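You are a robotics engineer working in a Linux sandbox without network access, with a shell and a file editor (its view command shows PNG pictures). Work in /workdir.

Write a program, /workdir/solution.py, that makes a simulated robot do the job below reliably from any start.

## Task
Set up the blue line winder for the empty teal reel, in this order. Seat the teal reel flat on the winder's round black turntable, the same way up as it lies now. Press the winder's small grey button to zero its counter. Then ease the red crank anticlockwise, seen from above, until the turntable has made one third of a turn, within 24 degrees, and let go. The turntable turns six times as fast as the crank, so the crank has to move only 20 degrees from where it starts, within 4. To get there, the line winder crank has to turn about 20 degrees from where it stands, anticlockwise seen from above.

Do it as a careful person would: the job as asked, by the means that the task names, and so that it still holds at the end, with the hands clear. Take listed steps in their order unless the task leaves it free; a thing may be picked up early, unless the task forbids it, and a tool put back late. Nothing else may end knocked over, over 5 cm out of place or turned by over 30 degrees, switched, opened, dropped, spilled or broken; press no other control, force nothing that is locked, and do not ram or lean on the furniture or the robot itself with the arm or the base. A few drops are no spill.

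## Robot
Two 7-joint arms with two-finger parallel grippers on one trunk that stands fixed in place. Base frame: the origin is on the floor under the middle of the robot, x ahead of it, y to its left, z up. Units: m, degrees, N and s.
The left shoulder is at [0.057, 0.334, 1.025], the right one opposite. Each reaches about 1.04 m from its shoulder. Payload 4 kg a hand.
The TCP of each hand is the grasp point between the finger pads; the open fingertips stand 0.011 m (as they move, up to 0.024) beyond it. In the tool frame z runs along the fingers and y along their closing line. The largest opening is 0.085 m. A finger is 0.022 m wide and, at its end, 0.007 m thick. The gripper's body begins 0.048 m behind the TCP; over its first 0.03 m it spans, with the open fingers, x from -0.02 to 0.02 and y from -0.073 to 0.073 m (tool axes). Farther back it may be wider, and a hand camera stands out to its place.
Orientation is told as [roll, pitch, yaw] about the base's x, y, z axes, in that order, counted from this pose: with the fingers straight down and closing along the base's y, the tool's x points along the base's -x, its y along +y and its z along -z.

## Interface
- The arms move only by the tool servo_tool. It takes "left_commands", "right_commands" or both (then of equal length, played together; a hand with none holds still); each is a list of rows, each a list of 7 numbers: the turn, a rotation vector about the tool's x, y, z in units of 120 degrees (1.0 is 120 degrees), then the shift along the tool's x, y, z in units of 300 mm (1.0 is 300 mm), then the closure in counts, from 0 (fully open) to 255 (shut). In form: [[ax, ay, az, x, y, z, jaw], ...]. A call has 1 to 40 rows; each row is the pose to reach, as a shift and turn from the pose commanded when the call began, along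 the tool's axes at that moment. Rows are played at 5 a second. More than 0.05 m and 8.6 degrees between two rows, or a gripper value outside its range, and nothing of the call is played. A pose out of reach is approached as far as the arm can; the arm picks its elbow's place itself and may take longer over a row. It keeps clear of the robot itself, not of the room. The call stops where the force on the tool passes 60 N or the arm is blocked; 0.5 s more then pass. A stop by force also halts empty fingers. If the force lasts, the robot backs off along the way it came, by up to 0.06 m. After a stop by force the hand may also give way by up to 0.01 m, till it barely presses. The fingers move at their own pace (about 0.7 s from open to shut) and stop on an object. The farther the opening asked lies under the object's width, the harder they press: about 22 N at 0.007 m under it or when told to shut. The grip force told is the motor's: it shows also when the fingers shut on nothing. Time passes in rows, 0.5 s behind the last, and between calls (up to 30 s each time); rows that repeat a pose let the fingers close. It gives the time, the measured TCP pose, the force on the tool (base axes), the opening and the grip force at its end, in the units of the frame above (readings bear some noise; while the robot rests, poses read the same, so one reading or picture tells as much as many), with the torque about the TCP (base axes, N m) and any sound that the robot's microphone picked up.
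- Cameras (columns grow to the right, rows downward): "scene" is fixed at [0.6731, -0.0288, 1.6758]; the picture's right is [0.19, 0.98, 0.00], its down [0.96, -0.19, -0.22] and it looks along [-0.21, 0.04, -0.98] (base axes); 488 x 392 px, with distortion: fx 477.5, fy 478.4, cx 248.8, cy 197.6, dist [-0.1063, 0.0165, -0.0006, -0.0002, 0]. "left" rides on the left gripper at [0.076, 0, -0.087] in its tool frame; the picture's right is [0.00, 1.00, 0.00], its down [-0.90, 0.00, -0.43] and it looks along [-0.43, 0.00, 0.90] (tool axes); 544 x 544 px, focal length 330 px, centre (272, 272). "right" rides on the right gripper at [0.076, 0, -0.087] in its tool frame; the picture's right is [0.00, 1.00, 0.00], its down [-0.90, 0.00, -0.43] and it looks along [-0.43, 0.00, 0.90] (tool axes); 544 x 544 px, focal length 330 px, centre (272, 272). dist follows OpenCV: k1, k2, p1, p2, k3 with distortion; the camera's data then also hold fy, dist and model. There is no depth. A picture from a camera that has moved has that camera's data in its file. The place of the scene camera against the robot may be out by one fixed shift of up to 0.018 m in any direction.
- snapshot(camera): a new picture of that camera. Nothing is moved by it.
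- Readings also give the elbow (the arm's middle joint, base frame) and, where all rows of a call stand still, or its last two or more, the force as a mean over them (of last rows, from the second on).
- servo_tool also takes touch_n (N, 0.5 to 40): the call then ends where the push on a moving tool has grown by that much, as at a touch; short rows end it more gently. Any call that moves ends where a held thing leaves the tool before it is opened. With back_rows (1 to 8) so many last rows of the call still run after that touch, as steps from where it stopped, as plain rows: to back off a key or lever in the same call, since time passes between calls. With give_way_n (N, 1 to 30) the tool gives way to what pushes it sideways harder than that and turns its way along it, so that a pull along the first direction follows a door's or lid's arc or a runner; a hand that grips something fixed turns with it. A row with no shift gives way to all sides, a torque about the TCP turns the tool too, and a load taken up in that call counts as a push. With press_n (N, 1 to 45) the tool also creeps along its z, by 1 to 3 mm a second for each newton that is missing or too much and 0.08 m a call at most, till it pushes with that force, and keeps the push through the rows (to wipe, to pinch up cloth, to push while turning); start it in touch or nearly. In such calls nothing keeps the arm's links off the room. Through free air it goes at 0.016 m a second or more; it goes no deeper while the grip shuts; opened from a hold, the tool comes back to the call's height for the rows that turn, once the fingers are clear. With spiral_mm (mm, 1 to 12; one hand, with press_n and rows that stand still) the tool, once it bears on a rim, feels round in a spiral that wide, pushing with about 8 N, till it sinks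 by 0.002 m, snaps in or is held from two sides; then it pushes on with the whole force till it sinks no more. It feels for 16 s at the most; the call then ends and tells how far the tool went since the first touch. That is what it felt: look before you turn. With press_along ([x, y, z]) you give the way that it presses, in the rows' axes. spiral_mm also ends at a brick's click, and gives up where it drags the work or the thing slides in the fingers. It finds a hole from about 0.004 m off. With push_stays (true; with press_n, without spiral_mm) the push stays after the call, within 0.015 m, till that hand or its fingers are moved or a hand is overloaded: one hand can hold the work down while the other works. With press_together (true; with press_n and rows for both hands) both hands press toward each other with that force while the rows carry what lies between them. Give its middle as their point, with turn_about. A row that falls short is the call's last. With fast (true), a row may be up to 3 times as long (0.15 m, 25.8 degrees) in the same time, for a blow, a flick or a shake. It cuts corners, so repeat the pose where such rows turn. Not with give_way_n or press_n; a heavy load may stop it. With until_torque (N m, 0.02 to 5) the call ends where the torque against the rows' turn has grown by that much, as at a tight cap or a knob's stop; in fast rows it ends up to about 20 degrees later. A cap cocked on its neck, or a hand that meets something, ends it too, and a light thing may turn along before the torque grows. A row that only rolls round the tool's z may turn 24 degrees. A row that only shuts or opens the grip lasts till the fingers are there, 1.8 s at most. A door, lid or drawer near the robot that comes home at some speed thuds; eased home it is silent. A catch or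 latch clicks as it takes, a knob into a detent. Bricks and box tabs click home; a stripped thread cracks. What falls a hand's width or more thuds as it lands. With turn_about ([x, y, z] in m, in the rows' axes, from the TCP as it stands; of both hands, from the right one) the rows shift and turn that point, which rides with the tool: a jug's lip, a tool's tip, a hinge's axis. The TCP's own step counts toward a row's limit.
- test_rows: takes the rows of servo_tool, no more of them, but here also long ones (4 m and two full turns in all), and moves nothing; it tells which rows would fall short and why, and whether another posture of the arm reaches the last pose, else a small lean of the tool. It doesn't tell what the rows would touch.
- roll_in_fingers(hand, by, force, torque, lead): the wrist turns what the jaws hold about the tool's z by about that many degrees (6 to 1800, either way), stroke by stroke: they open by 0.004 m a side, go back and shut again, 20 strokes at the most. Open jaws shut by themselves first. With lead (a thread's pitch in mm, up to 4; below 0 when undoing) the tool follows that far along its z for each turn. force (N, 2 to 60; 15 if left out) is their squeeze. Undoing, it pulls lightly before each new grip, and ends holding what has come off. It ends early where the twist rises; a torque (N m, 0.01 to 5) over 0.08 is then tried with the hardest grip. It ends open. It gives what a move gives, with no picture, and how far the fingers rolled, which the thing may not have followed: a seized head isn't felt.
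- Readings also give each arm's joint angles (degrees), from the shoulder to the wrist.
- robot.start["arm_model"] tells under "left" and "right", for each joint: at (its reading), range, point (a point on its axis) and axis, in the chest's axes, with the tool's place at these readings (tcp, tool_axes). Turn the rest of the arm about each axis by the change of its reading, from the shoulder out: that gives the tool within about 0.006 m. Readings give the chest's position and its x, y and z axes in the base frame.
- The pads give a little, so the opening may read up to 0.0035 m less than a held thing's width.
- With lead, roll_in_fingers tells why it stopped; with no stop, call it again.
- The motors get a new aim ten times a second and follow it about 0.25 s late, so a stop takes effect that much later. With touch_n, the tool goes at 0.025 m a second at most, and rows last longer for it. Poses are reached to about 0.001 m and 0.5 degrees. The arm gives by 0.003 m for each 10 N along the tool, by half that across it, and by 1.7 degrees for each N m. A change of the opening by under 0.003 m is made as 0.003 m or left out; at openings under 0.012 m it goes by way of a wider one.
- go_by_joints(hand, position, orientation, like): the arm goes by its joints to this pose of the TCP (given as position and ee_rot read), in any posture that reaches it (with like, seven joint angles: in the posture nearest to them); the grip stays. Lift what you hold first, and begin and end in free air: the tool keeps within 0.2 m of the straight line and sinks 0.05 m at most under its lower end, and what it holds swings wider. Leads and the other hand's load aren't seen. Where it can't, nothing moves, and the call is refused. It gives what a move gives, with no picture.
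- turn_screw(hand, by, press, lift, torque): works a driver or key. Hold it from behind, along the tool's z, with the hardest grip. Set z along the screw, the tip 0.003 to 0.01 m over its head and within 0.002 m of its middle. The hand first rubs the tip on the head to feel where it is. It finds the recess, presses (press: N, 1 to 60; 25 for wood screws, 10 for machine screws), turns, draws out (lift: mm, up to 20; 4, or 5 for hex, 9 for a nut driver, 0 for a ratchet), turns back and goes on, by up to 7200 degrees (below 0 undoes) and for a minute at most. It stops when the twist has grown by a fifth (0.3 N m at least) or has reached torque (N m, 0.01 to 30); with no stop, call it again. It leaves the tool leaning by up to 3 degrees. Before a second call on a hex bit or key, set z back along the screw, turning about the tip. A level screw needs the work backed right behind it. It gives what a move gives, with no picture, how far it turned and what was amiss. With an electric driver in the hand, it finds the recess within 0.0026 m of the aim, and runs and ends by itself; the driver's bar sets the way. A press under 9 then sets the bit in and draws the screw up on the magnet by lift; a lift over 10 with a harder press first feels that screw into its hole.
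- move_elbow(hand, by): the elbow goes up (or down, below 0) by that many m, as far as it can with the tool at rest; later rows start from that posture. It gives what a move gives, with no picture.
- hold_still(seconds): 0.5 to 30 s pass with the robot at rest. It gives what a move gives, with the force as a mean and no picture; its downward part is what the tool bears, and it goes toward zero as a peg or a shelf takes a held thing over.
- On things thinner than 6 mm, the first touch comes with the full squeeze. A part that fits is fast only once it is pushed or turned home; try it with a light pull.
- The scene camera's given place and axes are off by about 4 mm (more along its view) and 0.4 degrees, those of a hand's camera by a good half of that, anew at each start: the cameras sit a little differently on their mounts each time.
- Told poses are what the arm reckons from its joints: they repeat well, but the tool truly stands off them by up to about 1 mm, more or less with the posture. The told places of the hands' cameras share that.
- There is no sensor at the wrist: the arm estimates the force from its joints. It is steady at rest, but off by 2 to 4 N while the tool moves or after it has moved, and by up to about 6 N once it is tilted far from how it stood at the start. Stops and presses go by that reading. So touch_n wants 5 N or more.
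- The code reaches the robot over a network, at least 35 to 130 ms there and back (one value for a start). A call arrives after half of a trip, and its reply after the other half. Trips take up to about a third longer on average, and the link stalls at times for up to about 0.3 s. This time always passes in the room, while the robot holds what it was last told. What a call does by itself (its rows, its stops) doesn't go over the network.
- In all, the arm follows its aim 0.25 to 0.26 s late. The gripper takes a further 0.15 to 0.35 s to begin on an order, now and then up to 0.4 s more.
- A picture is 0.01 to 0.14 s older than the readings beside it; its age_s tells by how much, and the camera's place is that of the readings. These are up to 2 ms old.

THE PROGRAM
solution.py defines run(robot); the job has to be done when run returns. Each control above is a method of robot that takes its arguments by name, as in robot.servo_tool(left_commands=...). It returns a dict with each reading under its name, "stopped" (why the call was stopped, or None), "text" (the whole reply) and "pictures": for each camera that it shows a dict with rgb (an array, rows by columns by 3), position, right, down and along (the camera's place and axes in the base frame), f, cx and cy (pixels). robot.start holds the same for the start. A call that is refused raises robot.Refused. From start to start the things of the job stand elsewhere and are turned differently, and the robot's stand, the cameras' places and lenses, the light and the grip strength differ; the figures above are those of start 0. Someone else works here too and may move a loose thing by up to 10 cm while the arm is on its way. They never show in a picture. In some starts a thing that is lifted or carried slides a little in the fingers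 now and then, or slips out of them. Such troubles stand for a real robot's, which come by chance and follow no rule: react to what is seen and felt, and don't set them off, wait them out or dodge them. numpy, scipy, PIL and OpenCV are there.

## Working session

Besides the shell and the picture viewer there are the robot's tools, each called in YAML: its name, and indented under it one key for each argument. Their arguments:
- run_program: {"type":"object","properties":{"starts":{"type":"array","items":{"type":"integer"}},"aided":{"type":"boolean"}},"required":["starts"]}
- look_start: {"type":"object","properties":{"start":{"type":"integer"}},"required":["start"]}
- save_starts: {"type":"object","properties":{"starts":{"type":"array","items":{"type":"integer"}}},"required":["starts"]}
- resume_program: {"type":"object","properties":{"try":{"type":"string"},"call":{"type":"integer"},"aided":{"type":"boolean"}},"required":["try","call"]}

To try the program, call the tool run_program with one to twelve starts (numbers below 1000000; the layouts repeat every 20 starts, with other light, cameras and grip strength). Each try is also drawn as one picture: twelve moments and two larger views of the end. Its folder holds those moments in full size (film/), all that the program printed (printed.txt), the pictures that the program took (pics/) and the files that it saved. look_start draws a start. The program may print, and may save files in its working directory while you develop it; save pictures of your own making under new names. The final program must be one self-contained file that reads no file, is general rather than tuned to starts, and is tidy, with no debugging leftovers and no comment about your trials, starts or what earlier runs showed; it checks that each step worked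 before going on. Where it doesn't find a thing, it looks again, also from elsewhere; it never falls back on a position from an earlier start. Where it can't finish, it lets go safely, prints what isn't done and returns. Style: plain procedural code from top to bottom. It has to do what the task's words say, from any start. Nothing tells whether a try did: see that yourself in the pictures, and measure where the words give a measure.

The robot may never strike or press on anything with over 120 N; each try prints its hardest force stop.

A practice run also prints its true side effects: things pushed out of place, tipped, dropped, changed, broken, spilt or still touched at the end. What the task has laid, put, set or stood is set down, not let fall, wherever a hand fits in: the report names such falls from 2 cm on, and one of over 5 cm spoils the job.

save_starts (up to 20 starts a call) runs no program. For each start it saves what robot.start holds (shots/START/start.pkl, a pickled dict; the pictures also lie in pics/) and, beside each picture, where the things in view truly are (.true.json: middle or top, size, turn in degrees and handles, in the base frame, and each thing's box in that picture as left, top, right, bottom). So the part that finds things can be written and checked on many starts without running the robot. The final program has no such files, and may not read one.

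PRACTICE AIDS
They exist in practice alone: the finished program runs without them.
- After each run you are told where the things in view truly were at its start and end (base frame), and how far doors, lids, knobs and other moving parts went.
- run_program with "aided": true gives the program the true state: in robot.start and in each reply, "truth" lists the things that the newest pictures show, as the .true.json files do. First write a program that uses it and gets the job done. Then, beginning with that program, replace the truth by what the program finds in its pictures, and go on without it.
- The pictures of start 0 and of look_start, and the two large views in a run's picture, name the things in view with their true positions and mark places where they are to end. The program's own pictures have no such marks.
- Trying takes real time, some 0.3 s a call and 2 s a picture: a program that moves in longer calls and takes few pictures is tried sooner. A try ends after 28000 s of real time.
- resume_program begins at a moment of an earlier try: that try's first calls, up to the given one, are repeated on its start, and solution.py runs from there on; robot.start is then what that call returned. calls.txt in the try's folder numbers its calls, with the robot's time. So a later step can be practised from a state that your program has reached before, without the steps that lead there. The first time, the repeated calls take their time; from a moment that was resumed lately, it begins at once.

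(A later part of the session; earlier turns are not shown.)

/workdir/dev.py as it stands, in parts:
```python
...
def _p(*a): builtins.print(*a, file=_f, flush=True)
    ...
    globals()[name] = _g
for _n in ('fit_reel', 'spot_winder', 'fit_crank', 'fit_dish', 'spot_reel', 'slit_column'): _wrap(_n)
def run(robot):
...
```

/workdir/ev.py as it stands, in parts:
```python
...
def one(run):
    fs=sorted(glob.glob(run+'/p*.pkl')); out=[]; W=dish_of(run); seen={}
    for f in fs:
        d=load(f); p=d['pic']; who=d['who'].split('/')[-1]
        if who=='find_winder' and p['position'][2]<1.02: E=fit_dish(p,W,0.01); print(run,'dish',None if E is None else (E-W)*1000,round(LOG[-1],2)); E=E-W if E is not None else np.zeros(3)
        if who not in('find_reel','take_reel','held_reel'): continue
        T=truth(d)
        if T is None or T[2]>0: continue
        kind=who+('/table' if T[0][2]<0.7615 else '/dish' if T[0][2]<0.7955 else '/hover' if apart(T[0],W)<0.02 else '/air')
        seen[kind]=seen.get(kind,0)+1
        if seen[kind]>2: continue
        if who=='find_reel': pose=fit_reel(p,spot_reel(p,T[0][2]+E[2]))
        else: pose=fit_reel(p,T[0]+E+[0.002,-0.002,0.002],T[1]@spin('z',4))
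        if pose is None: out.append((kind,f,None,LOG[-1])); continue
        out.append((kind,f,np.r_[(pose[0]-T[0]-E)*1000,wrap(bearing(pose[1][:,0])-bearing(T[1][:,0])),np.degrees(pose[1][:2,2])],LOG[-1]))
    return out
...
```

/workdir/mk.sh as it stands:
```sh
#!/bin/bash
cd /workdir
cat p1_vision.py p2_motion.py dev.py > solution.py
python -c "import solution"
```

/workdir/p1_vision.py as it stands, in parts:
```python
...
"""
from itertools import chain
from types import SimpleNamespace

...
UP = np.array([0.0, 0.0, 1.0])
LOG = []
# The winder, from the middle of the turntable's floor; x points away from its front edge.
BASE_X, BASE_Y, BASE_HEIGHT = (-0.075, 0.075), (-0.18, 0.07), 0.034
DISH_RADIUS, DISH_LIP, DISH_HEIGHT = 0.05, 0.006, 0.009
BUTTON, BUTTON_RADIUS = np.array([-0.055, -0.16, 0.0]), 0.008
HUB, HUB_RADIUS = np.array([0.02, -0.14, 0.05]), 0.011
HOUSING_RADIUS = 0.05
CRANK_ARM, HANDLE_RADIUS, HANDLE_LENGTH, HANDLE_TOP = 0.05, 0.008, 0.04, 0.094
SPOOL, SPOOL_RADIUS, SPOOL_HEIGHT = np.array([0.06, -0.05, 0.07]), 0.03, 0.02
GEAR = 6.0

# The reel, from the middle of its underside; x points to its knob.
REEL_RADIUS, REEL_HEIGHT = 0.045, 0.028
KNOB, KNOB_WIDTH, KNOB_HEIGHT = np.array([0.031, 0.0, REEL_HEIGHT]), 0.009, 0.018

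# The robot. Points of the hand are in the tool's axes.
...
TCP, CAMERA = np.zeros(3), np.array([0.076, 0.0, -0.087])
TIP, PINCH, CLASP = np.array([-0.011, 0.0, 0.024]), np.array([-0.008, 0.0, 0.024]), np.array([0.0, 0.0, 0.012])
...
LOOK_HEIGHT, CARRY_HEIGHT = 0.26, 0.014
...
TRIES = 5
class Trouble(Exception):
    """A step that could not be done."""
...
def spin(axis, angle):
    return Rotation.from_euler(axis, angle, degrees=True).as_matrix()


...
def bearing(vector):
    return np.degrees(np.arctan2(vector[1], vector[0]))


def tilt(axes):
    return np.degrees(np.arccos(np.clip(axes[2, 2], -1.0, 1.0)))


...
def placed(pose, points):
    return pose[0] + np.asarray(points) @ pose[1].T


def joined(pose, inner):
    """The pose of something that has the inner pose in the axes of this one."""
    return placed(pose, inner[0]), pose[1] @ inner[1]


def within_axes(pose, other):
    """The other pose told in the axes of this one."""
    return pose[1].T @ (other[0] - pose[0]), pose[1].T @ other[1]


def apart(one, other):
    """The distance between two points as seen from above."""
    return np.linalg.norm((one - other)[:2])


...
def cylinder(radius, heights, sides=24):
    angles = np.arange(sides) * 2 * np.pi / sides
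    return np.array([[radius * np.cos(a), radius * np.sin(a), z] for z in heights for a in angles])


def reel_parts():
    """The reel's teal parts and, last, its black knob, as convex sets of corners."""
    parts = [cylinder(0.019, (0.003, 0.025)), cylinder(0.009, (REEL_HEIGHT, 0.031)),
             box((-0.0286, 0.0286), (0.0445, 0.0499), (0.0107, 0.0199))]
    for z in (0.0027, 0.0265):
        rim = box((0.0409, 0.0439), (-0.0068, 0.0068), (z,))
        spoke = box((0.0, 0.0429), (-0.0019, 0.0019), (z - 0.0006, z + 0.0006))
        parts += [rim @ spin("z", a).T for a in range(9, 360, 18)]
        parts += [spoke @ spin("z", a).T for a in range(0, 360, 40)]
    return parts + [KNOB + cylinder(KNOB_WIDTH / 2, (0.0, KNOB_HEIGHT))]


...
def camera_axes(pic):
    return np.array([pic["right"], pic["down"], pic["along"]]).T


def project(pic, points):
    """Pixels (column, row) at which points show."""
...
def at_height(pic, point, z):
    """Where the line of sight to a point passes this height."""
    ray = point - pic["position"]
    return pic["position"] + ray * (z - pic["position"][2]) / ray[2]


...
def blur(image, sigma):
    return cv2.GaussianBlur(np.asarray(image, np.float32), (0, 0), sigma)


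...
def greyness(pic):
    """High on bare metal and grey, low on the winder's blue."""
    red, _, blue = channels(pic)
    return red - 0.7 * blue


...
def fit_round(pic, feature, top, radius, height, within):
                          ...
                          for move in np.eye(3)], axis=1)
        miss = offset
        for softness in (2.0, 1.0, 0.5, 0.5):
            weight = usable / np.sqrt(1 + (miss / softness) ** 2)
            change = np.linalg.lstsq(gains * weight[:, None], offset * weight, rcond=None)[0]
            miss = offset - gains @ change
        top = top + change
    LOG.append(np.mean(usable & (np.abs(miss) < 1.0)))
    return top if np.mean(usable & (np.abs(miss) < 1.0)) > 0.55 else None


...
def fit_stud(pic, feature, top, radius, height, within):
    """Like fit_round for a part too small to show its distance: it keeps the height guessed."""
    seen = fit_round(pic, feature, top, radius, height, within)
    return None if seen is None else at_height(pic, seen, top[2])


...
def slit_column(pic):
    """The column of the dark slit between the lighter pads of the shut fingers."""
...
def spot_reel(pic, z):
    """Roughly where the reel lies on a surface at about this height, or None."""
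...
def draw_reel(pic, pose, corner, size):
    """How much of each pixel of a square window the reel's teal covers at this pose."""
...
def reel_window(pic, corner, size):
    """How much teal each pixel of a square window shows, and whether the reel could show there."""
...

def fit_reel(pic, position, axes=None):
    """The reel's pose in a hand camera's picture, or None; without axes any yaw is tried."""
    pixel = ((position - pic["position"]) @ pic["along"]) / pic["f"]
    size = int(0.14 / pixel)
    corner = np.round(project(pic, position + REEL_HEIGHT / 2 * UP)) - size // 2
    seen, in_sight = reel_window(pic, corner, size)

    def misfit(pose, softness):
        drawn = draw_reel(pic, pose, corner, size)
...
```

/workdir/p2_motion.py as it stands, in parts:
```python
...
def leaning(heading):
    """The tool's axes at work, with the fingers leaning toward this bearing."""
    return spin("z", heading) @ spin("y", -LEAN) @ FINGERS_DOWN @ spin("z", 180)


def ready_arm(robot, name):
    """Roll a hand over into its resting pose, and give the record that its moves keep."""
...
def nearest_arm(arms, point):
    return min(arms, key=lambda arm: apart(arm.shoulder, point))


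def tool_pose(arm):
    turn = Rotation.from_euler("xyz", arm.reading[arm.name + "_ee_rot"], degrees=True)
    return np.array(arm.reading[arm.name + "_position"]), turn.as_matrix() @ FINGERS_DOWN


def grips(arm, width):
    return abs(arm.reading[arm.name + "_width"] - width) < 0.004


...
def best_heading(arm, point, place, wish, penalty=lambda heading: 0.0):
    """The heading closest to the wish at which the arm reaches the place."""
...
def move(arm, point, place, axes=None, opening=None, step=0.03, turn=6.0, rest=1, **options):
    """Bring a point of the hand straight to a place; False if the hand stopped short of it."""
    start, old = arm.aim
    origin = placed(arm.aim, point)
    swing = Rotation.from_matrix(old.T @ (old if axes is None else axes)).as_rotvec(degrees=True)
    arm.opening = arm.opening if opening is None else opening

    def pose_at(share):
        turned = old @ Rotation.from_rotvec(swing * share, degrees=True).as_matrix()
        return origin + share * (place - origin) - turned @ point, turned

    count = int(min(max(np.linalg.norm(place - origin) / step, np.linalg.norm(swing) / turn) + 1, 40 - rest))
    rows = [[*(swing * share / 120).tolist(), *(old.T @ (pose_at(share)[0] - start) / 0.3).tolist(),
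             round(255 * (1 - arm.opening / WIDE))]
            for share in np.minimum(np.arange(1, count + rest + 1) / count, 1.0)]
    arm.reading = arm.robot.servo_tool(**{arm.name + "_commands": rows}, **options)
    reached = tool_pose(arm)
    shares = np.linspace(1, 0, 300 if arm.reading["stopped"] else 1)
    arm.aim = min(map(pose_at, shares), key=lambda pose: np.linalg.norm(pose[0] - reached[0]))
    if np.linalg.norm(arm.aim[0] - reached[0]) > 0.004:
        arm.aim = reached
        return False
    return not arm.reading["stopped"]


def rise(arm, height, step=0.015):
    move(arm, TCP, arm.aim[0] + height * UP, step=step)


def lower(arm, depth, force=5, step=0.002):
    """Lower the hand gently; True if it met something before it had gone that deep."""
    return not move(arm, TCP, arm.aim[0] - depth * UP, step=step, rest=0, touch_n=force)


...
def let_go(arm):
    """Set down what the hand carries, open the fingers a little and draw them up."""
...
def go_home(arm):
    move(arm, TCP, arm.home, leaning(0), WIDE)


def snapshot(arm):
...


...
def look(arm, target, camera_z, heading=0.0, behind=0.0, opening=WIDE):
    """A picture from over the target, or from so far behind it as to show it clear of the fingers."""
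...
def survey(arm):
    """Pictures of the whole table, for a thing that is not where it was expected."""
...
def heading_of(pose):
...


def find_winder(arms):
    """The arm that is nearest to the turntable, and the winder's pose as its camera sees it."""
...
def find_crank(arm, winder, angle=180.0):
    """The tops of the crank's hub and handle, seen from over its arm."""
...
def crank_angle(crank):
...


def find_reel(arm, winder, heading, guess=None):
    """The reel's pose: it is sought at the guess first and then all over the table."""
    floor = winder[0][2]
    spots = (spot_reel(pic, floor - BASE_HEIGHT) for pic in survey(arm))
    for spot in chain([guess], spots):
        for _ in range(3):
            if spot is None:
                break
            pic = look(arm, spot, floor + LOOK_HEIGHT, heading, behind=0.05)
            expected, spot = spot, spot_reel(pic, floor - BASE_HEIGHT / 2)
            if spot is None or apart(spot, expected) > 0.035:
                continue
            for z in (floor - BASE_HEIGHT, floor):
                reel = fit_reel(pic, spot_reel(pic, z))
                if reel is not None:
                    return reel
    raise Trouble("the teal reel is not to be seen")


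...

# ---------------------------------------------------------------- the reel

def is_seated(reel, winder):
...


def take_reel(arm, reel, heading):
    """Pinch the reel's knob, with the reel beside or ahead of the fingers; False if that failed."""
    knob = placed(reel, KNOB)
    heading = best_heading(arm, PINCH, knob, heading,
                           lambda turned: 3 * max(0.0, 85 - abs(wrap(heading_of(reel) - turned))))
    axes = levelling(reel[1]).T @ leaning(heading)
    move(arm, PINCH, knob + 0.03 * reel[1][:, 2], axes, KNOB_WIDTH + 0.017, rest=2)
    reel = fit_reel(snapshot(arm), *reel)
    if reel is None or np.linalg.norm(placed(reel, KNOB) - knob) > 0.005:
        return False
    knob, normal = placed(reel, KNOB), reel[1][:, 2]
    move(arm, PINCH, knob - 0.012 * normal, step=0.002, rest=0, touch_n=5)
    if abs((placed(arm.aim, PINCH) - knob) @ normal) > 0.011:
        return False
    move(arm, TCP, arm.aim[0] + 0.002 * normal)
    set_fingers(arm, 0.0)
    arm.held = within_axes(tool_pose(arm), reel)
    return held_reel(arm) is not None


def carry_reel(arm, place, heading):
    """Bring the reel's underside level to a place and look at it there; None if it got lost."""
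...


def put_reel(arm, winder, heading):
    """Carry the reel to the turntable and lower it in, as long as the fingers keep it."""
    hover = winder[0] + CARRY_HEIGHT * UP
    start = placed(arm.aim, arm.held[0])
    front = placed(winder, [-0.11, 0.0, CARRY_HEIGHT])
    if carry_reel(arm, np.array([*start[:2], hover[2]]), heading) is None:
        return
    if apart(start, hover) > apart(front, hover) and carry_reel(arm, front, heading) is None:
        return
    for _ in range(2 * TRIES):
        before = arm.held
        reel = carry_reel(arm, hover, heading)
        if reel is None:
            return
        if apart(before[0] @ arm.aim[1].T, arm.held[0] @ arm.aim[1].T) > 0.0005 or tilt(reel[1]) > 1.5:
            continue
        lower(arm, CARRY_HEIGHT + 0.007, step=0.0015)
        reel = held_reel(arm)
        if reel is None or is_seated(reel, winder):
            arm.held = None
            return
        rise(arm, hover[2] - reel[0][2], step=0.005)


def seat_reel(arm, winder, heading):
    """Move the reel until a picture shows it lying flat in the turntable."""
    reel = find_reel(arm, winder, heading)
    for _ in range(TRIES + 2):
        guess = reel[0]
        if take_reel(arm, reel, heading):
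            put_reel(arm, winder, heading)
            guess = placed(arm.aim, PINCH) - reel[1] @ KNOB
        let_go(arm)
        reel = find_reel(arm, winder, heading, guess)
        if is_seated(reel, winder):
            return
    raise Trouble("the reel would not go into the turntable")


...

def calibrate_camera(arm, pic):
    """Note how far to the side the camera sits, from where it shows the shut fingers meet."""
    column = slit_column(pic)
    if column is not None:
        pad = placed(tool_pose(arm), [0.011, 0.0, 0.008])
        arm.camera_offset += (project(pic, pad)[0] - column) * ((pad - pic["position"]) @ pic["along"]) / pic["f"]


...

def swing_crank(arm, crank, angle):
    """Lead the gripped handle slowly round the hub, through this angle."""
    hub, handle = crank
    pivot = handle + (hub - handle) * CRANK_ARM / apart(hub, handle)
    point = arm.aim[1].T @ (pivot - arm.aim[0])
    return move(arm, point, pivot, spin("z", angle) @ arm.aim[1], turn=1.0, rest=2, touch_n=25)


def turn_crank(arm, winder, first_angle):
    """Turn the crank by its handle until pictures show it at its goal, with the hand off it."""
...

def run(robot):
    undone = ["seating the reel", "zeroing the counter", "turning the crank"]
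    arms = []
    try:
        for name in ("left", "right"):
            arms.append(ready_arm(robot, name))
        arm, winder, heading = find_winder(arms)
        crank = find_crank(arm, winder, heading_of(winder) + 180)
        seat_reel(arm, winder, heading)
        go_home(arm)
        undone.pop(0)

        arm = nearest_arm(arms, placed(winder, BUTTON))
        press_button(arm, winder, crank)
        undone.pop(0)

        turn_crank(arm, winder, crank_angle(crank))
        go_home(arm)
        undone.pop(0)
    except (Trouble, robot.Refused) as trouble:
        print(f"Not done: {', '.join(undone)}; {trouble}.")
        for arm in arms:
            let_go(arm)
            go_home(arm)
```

```bash
cd /workdir && cp p1_vision.py p1_old.py && cp p2_motion.py p2_old.py && python - <<'EOF'
s=open('p1_vision.py').read()
a=s.index('def fit_reel(')
s=s[:a]+'''def fit_reel(pic, pose):
    """The reel's pose in a hand camera's picture, fitted from a pose close to it, or None."""
    pixel = ((pose[0] - pic["position"]) @ pic["along"]) / pic["f"]
    size = int(0.14 / pixel)
    corner = np.round(project(pic, placed(pose, REEL_MIDDLE))) - size // 2
    seen, in_sight = reel_window(pic, corner, size)

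    def misfit(pose, softness):
        drawn = draw_reel(pic, pose, corner, size)
        return blur((drawn - seen) * in_sight, softness / pixel)[::2, ::2].ravel()

    def nudged(pose, step):
        turned = Rotation.from_rotvec(step[3:] / REEL_RADIUS).as_matrix() @ pose[1]
        return placed(pose, REEL_MIDDLE) + step[:3] - turned @ REEL_MIDDLE, turned

    def improved(pose, softness, free, rounds):
        probes = np.diag([1, 1, 3, 2, 2, 1])[free] * softness / 2
        for _ in range(rounds):
            gains = [(misfit(nudged(pose, probe), softness) - misfit(nudged(pose, -probe), softness)) / 2
                     for probe in probes]
            gains.append(blur(seen * in_sight, softness / pixel)[::2, ::2].ravel())
            step = np.linalg.lstsq(np.array(gains).T, -misfit(pose, softness), rcond=1e-4)[0][:-1]
            pose = nudged(pose, np.clip(step, -4, 4) @ probes)
            if np.abs(step).max() < 0.2:
                break
        return pose

    every = list(range(6))
    pose = improved(pose, 0.003, [0, 1, 2, 5], 5)
    pose = improved(pose, 0.0018, every, 6)
    pose = min(((pose[0], pose[1] @ spin("z", spoke)) for spoke in SPOKES),
               key=lambda turned: (misfit(turned, 0.001) ** 2).sum())
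    pose = improved(pose, 0.001, every, 6)
    pose = improved(pose, 0.0006, every, 4)
    drawn = blur(draw_reel(pic, pose, corner, size), 1.0)
    match = np.corrcoef(drawn[in_sight > 0], seen[in_sight > 0])[0, 1]
    LOG.append((match, (drawn * in_sight).sum() / drawn.sum()))
    return pose if match > 0.8 else None


def search_reel(pic, position):
    """The reel's pose near a position, or None: it is tried at every yaw, level first and then leaning."""
    middle = position + REEL_MIDDLE
    pixel = ((middle - pic["position"]) @ pic["along"]) / pic["f"]
    size, margin = int(0.14 / pixel), int(0.03 / pixel)
    corner = np.round(project(pic, middle)) - size // 2
    seen, in_sight = reel_window(pic, corner - margin, size + 2 * margin)
    seen = blur(seen * in_sight, 0.0015 / pixel)

    def best_shift(axes, higher):
        place = at_height(pic, middle, middle[2] + higher) - axes @ REEL_MIDDLE
        drawn = blur(draw_reel(pic, (place, axes), corner, size), 0.0015 / pixel)
        gain = 2 * cv2.matchTemplate(seen, drawn, cv2.TM_CCORR) - cv2.matchTemplate(in_sight, drawn ** 2, cv2.TM_CCORR)
        _, score, _, shift = cv2.minMaxLoc(gain)
        return score, (place + camera_axes(pic)[:, :2] @ (np.array(shift) - margin) * pixel, axes)

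    for lean, ways, heights in ((0, 1, (-0.015, 0.0, 0.015)), (17, 6, (0.0,)), (34, 10, (0.0,))):
        leans = Rotation.from_rotvec(cylinder(lean, (0.0,), ways), degrees=True).as_matrix()
        tried = [best_shift(axes @ spin("z", yaw), higher)
                 for axes in leans for yaw in range(0, 360, 12) for higher in heights]
        reel = fit_reel(pic, max(tried, key=lambda found: found[0])[1])
        if reel is not None:
            return reel
    return None
'''
s=s.replace('''REEL_RADIUS, REEL_HEIGHT = 0.045, 0.028
''','''REEL_RADIUS, REEL_HEIGHT = 0.045, 0.028
REEL_MIDDLE, SPOKES = REEL_HEIGHT / 2 * UP, range(0, 360, 40)
''').replace('parts += [spoke @ spin("z", a).T for a in range(0, 360, 40)]','parts += [spoke @ spin("z", a).T for a in SPOKES]')
open('p1_vision.py','w').write(s)
e=open('ev.py').read()
e=e.replace("pose=fit_reel(p,spot_reel(p,T[0][2]+E[2]))","pose=search_reel(p,spot_reel(p,W[2]-0.017+E[2]))").replace("fit_reel(p,T[0]+E+[0.002,-0.002,0.002],T[1]@spin('z',4))","search_reel(p,T[0]+E+[0.012,-0.012,0.005]) if 'S' in os.environ else fit_reel(p,(T[0]+E+[0.002,-0.002,0.002],T[1]@spin('z',4)))").replace("print(run,'dish',None if E is None else (E-W)*1000,round(LOG[-1],2)); ","")
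open('ev.py','w').write(e)
EOF
export OMP_NUM_THREADS=1; time python ev.py 009 010; time S=1 python ev.py 009 010
```

```text
find_reel/dish     n=12/12 mean [-0.3  0.3  0.9  0.3  0.4  0. ] sd [ 0.4  0.4  0.4  0.4  0.2  0.2] max [ 1.   1.1  1.7  1.2  0.8  0.6] match 0.94..0.96 vis 1.00
find_reel/table    n=7/7 mean [ 0.  -0.2 -0.9  0.1 -0.3  0.1] sd [ 0.5  0.5  0.2  0.3  0.2  0.3] max [ 0.9  1.   1.1  0.5  0.7  0.4] match 0.96..0.98 vis 0.76
held_reel/air      n=9/9 mean [-0.2 -0.3 -0.8  0.4  0.4  0. ] sd [ 0.5  0.3  0.4  0.3  0.3  0.1] max [ 0.9  0.8  1.2  0.7  0.9  0.3] match 0.95..0.96 vis 0.48
held_reel/dish     n=12/12 mean [ 0.2 -0.  -0.2  0.2 -0.2 -0.2] sd [ 0.3  0.4  0.6  0.3  0.2  0.2] max [ 0.7  0.6  0.9  0.9  0.8  0.8] match 0.96..0.97 vis 0.47
held_reel/hover    n=11/11 mean [ 0.1 -0.2 -0.2  0.2 -0.5 -0. ] sd [ 0.4  0.4  0.4  0.3  0.2  0.2] max [ 1.   0.7  0.7  0.5  1.   0.4] match 0.96..0.97 vis 0.46
held_reel/table    n=7/7 mean [ 0.  -0.2 -0.7  0.3 -0.2  0. ] sd [ 0.4  0.3  0.3  0.4  0.2  0.2] max [ 0.9  0.7  1.3  0.8  0.5  0.4] match 0.95..0.96 vis 0.48
take_reel/dish     n=10/10 mean [ 0.2  0.3  0.4  0.1 -0.6 -0.2] sd [ 0.4  0.3  0.2  0.4  0.2  0.2] max [ 0.7  0.7  0.6  0.8  0.8  0.6] match 0.97..0.97 vis 0.35
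take_reel/table    n=7/7 mean [ 0.1 -0.2 -0.8  0.2 -0.4  0.1] sd [ 0.4  0.1  0.3  0.3  0.2  0.2] max [ 0.8  0.4  1.2  0.6  0.7  0.5] match 0.94..0.96 vis 0.36
find_reel/dish     n=12/12 mean [-0.3  0.3  0.9  0.3  0.4  0. ] sd [ 0.4  0.4  0.4  0.4  0.2  0.2] max [ 1.   1.1  1.7  1.2  0.8  0.6] match 0.94..0.96 vis 1.00
find_reel/table    n=7/7 mean [ 0.  -0.2 -0.9  0.1 -0.3  0.1] sd [ 0.5  0.5  0.2  0.3  0.2  0.3] max [ 0.9  1.   1.1  0.5  0.7  0.4] match 0.96..0.98 vis 0.76
held_reel/air      n=9/9 mean [-0.2 -0.3 -0.8  0.4  0.4  0. ] sd [ 0.5  0.3  0.4  0.3  0.3  0.1] max [ 0.9  0.8  1.3  0.7  0.8  0.3] match 0.95..0.96 vis 0.48
held_reel/dish     n=12/12 mean [ 0.2 -0.  -0.2  0.2 -0.2 -0.2] sd [ 0.3  0.4  0.6  0.3  0.2  0.2] max [ 0.7  0.6  1.1  0.9  0.8  0.8] match 0.96..0.97 vis 0.47
held_reel/hover    n=11/11 mean [ 0.1 -0.2 -0.2  0.2 -0.5 -0. ] sd [ 0.4  0.4  0.4  0.3  0.2  0.2] max [ 0.9  0.7  0.8  0.5  0.9  0.4] match 0.96..0.97 vis 0.46
held_reel/table    n=7/7 mean [ 0.1 -0.2 -0.8  0.3 -0.2  0. ] sd [ 0.4  0.3  0.3  0.4  0.2  0.2] max [ 0.9  0.7  1.3  0.8  0.5  0.5] match 0.95..0.96 vis 0.48
take_reel/dish     n=10/10 mean [ 0.2  0.3  0.4  0.1 -0.6 -0.2] sd [ 0.4  0.3  0.2  0.4  0.2  0.2] max [ 0.7  0.7  0.6  0.9  0.9  0.6] match 0.97..0.97 vis 0.35
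take_reel/table    n=7/7 mean [ 0.1 -0.2 -0.8  0.2 -0.4  0.1] sd [ 0.4  0.1  0.3  0.3  0.2  0.2] max [ 0.8  0.4  1.2  0.5  0.7  0.5] match 0.94..0.96 vis 0.36
real	0m8.158s
user	0m14.453s
sys	0m0.691s

real	0m31.609s
user	1m1.058s
sys	0m0.967s
```

```bash
cd /workdir && python - <<'EOF'
s=open('p2_motion.py').read()
def rep(a,b):
    global s
    assert s.count(a)==1,(s.count(a),a)
    s=s.replace(a,b)
rep('''    if np.linalg.norm(arm.aim[0] - reached[0]) > 0.004:
        arm.aim = reached
        return False
    return not arm.reading["stopped"]
''','''    miss = np.linalg.norm(arm.aim[0] - reached[0])
    LOG.append(1000 * (reached[0] - arm.aim[0]))
    if miss > 0.004:
        arm.aim = reached
    return miss <= 0.004 and not arm.reading["stopped"]
''')
a=s.index('def find_reel('); b=s.index('# ---------------------------------------------------------------- the reel')
s=s[:a]+'''def find_reel(arm, winder, heading, guess):
    """The reel's pose: it is sought at the guess first and then all over the table."""
    level = winder[0][2] - BASE_HEIGHT / 2
    for spot in chain([guess], (spot_reel(pic, level) for pic in survey(arm))):
        for _ in range(3):
            if spot is None:
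                break
            pic = look(arm, spot, winder[0][2] + LOOK_HEIGHT, heading, behind=0.05)
            expected, spot = spot, spot_reel(pic, level)
            if spot is not None and apart(spot, expected) < 0.035:
                reel = search_reel(pic, spot)
                if reel is not None:
                    return reel
    raise Trouble("the teal reel is not to be seen")


def held_reel(arm):
    """The pose of the reel in the fingers, measured anew, or None if they have lost it."""
    if not grips(arm, KNOB_WIDTH):
        return None
    pic, expected = snapshot(arm), joined(tool_pose(arm), arm.held)
    reel = fit_reel(pic, expected) or search_reel(pic, expected[0])
    if reel is not None:
        arm.held = within_axes(tool_pose(arm), reel)
    return reel


'''+s[b:]
rep('fit_reel(snapshot(arm), *reel)','fit_reel(snapshot(arm), reel)')
rep('[-0.11, 0.0, CARRY_HEIGHT]','[BASE_FRONT - REEL_RADIUS - 0.005, 0.0, CARRY_HEIGHT]')
rep('''        before = arm.held
        reel = carry_reel(arm, hover, heading)
        if reel is None:
            return
        if apart(before[0] @ arm.aim[1].T, arm.held[0] @ arm.aim[1].T) > 0.0005 or tilt(reel[1]) > 1.5:
            continue
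        lower(arm, CARRY_HEIGHT + 0.007, step=0.0015)
''','''        reel = carry_reel(arm, hover, heading)
        if reel is None:
            return
        if apart(reel[0], hover) > 0.0012 or tilt(reel[1]) > 1.5:
            continue
        move(arm, arm.held[0], winder[0] - 0.007 * UP, step=0.0015, rest=0, touch_n=5)
''')
rep('''    reel = find_reel(arm, winder, heading)
    for _ in range(TRIES + 2):
        guess = reel[0]
''','''    guess = spot_reel(arm.robot.start["pictures"]["scene"], winder[0][2] - BASE_HEIGHT)
    reel = find_reel(arm, winder, heading, guess)
    for _ in range(TRIES + 2):
        guess = reel[0]
''')
a=s.index('def calibrate_camera('); b=s.index('def swing_crank(')
s=s[:a]+'''def calibrated(arm, pic):
    """The picture with its camera put sideways so that it shows the shut fingers meet where they do."""
    column = slit_column(pic)
    if column is None:
        return pic
    pad = placed(tool_pose(arm), [0.011, 0.0, 0.008])
    shift = (project(pic, pad)[0] - column) * ((pad - pic["position"]) @ pic["along"]) / pic["f"]
    arm.camera_offset += shift
    return {**pic, "position": pic["position"] + shift * pic["right"]}


def press_button(arm, winder, crank):
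    """Press the button with the shut fingertips, from the side away from the handle, till it clicks."""
    guess = placed(winder, BUTTON)
    heading = best_heading(arm, TIP, guess, np.clip(bearing(crank[1] - guess), -25, 25))
    for attempt in range(TRIES):
        pic = look(arm, guess, guess[2] + LOOK_HEIGHT, heading, 0.06 + 0.01 * attempt, opening=0.0)
        button = fit_stud(calibrated(arm, pic), greyness(pic), guess, BUTTON_RADIUS, 0.003, 0.01)
        if button is None:
            continue
        over = arm.aim[0]
        move(arm, TIP, button + 0.02 * UP, leaning(heading), step=0.02)
        lower(arm, 0.035, force=10, step=0.001)
        heard = arm.reading["text"]
        move(arm, TCP, arm.aim[0] - 0.0015 * UP, rest=2)
        heard += arm.reading["text"]
        rise(arm, 0.02, step=0.01)
        move(arm, TCP, over)
        if "click" in heard:
            return
    raise Trouble("the button did not click")


'''+s[b:]
a=s.index('def run(robot):')
s=s[:a]+'''def run(robot):
    undone = ["seating the reel", "zeroing the counter", "turning the crank"]
    arms = []
    try:
        for name in ("left", "right"):
            arms.append(ready_arm(robot, name))
        reel_arm, winder, heading = find_winder(arms)
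        crank = find_crank(reel_arm, winder, heading_of(winder) + 180)
        seat_reel(reel_arm, winder, heading)
        go_home(reel_arm)
        undone.pop(0)

        crank_arm = nearest_arm(arms, placed(winder, BUTTON))
        press_button(crank_arm, winder, crank)
        undone.pop(0)

        turn_crank(crank_arm, winder, crank_angle(crank))
        go_home(crank_arm)
        undone = ["seating the reel"]

        if not is_seated(find_reel(reel_arm, winder, heading, winder[0]), winder):
            raise Trouble("the reel has come out of the turntable")
        go_home(reel_arm)
    except (Trouble, robot.Refused) as trouble:
        print(f"Not done: {', '.join(undone)}; {trouble}.")
        for arm in arms:
            if np.linalg.norm(arm.aim[0] - arm.home) > 0.005:
                with suppress(robot.Refused):
                    let_go(arm)
                    go_home(arm)
'''
open('p2_motion.py','w').write(s)
s=open('p1_vision.py').read()
rep('from itertools import chain\n','from contextlib import suppress\nfrom itertools import chain\n')
rep('BASE_X, BASE_Y, BASE_HEIGHT = (-0.075, 0.075), (-0.18, 0.07), 0.034','BASE_FRONT, BASE_HEIGHT = -0.075, 0.034')
rep('HOUSING_RADIUS = 0.05\n','')
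rep('GEAR = 6.0\n','')
rep('np.abs(miss) < 1.0)) > 0.55','np.abs(miss) < 1.0)) > 0.5')
open('p1_vision.py','w').write(s)
s=open('dev.py').read()
rep("for _n in ('fit_reel',","""_mv = move
def move(*a, **k):
    del LOG[:]
    out = _mv(*a, **k)
    _p('      miss', np.round(LOG[-1], 1), out)
    return out
for _n in ('fit_reel',""")
open('dev.py','w').write(s)
EOF
./mk.sh
```

```text
(no output)
```

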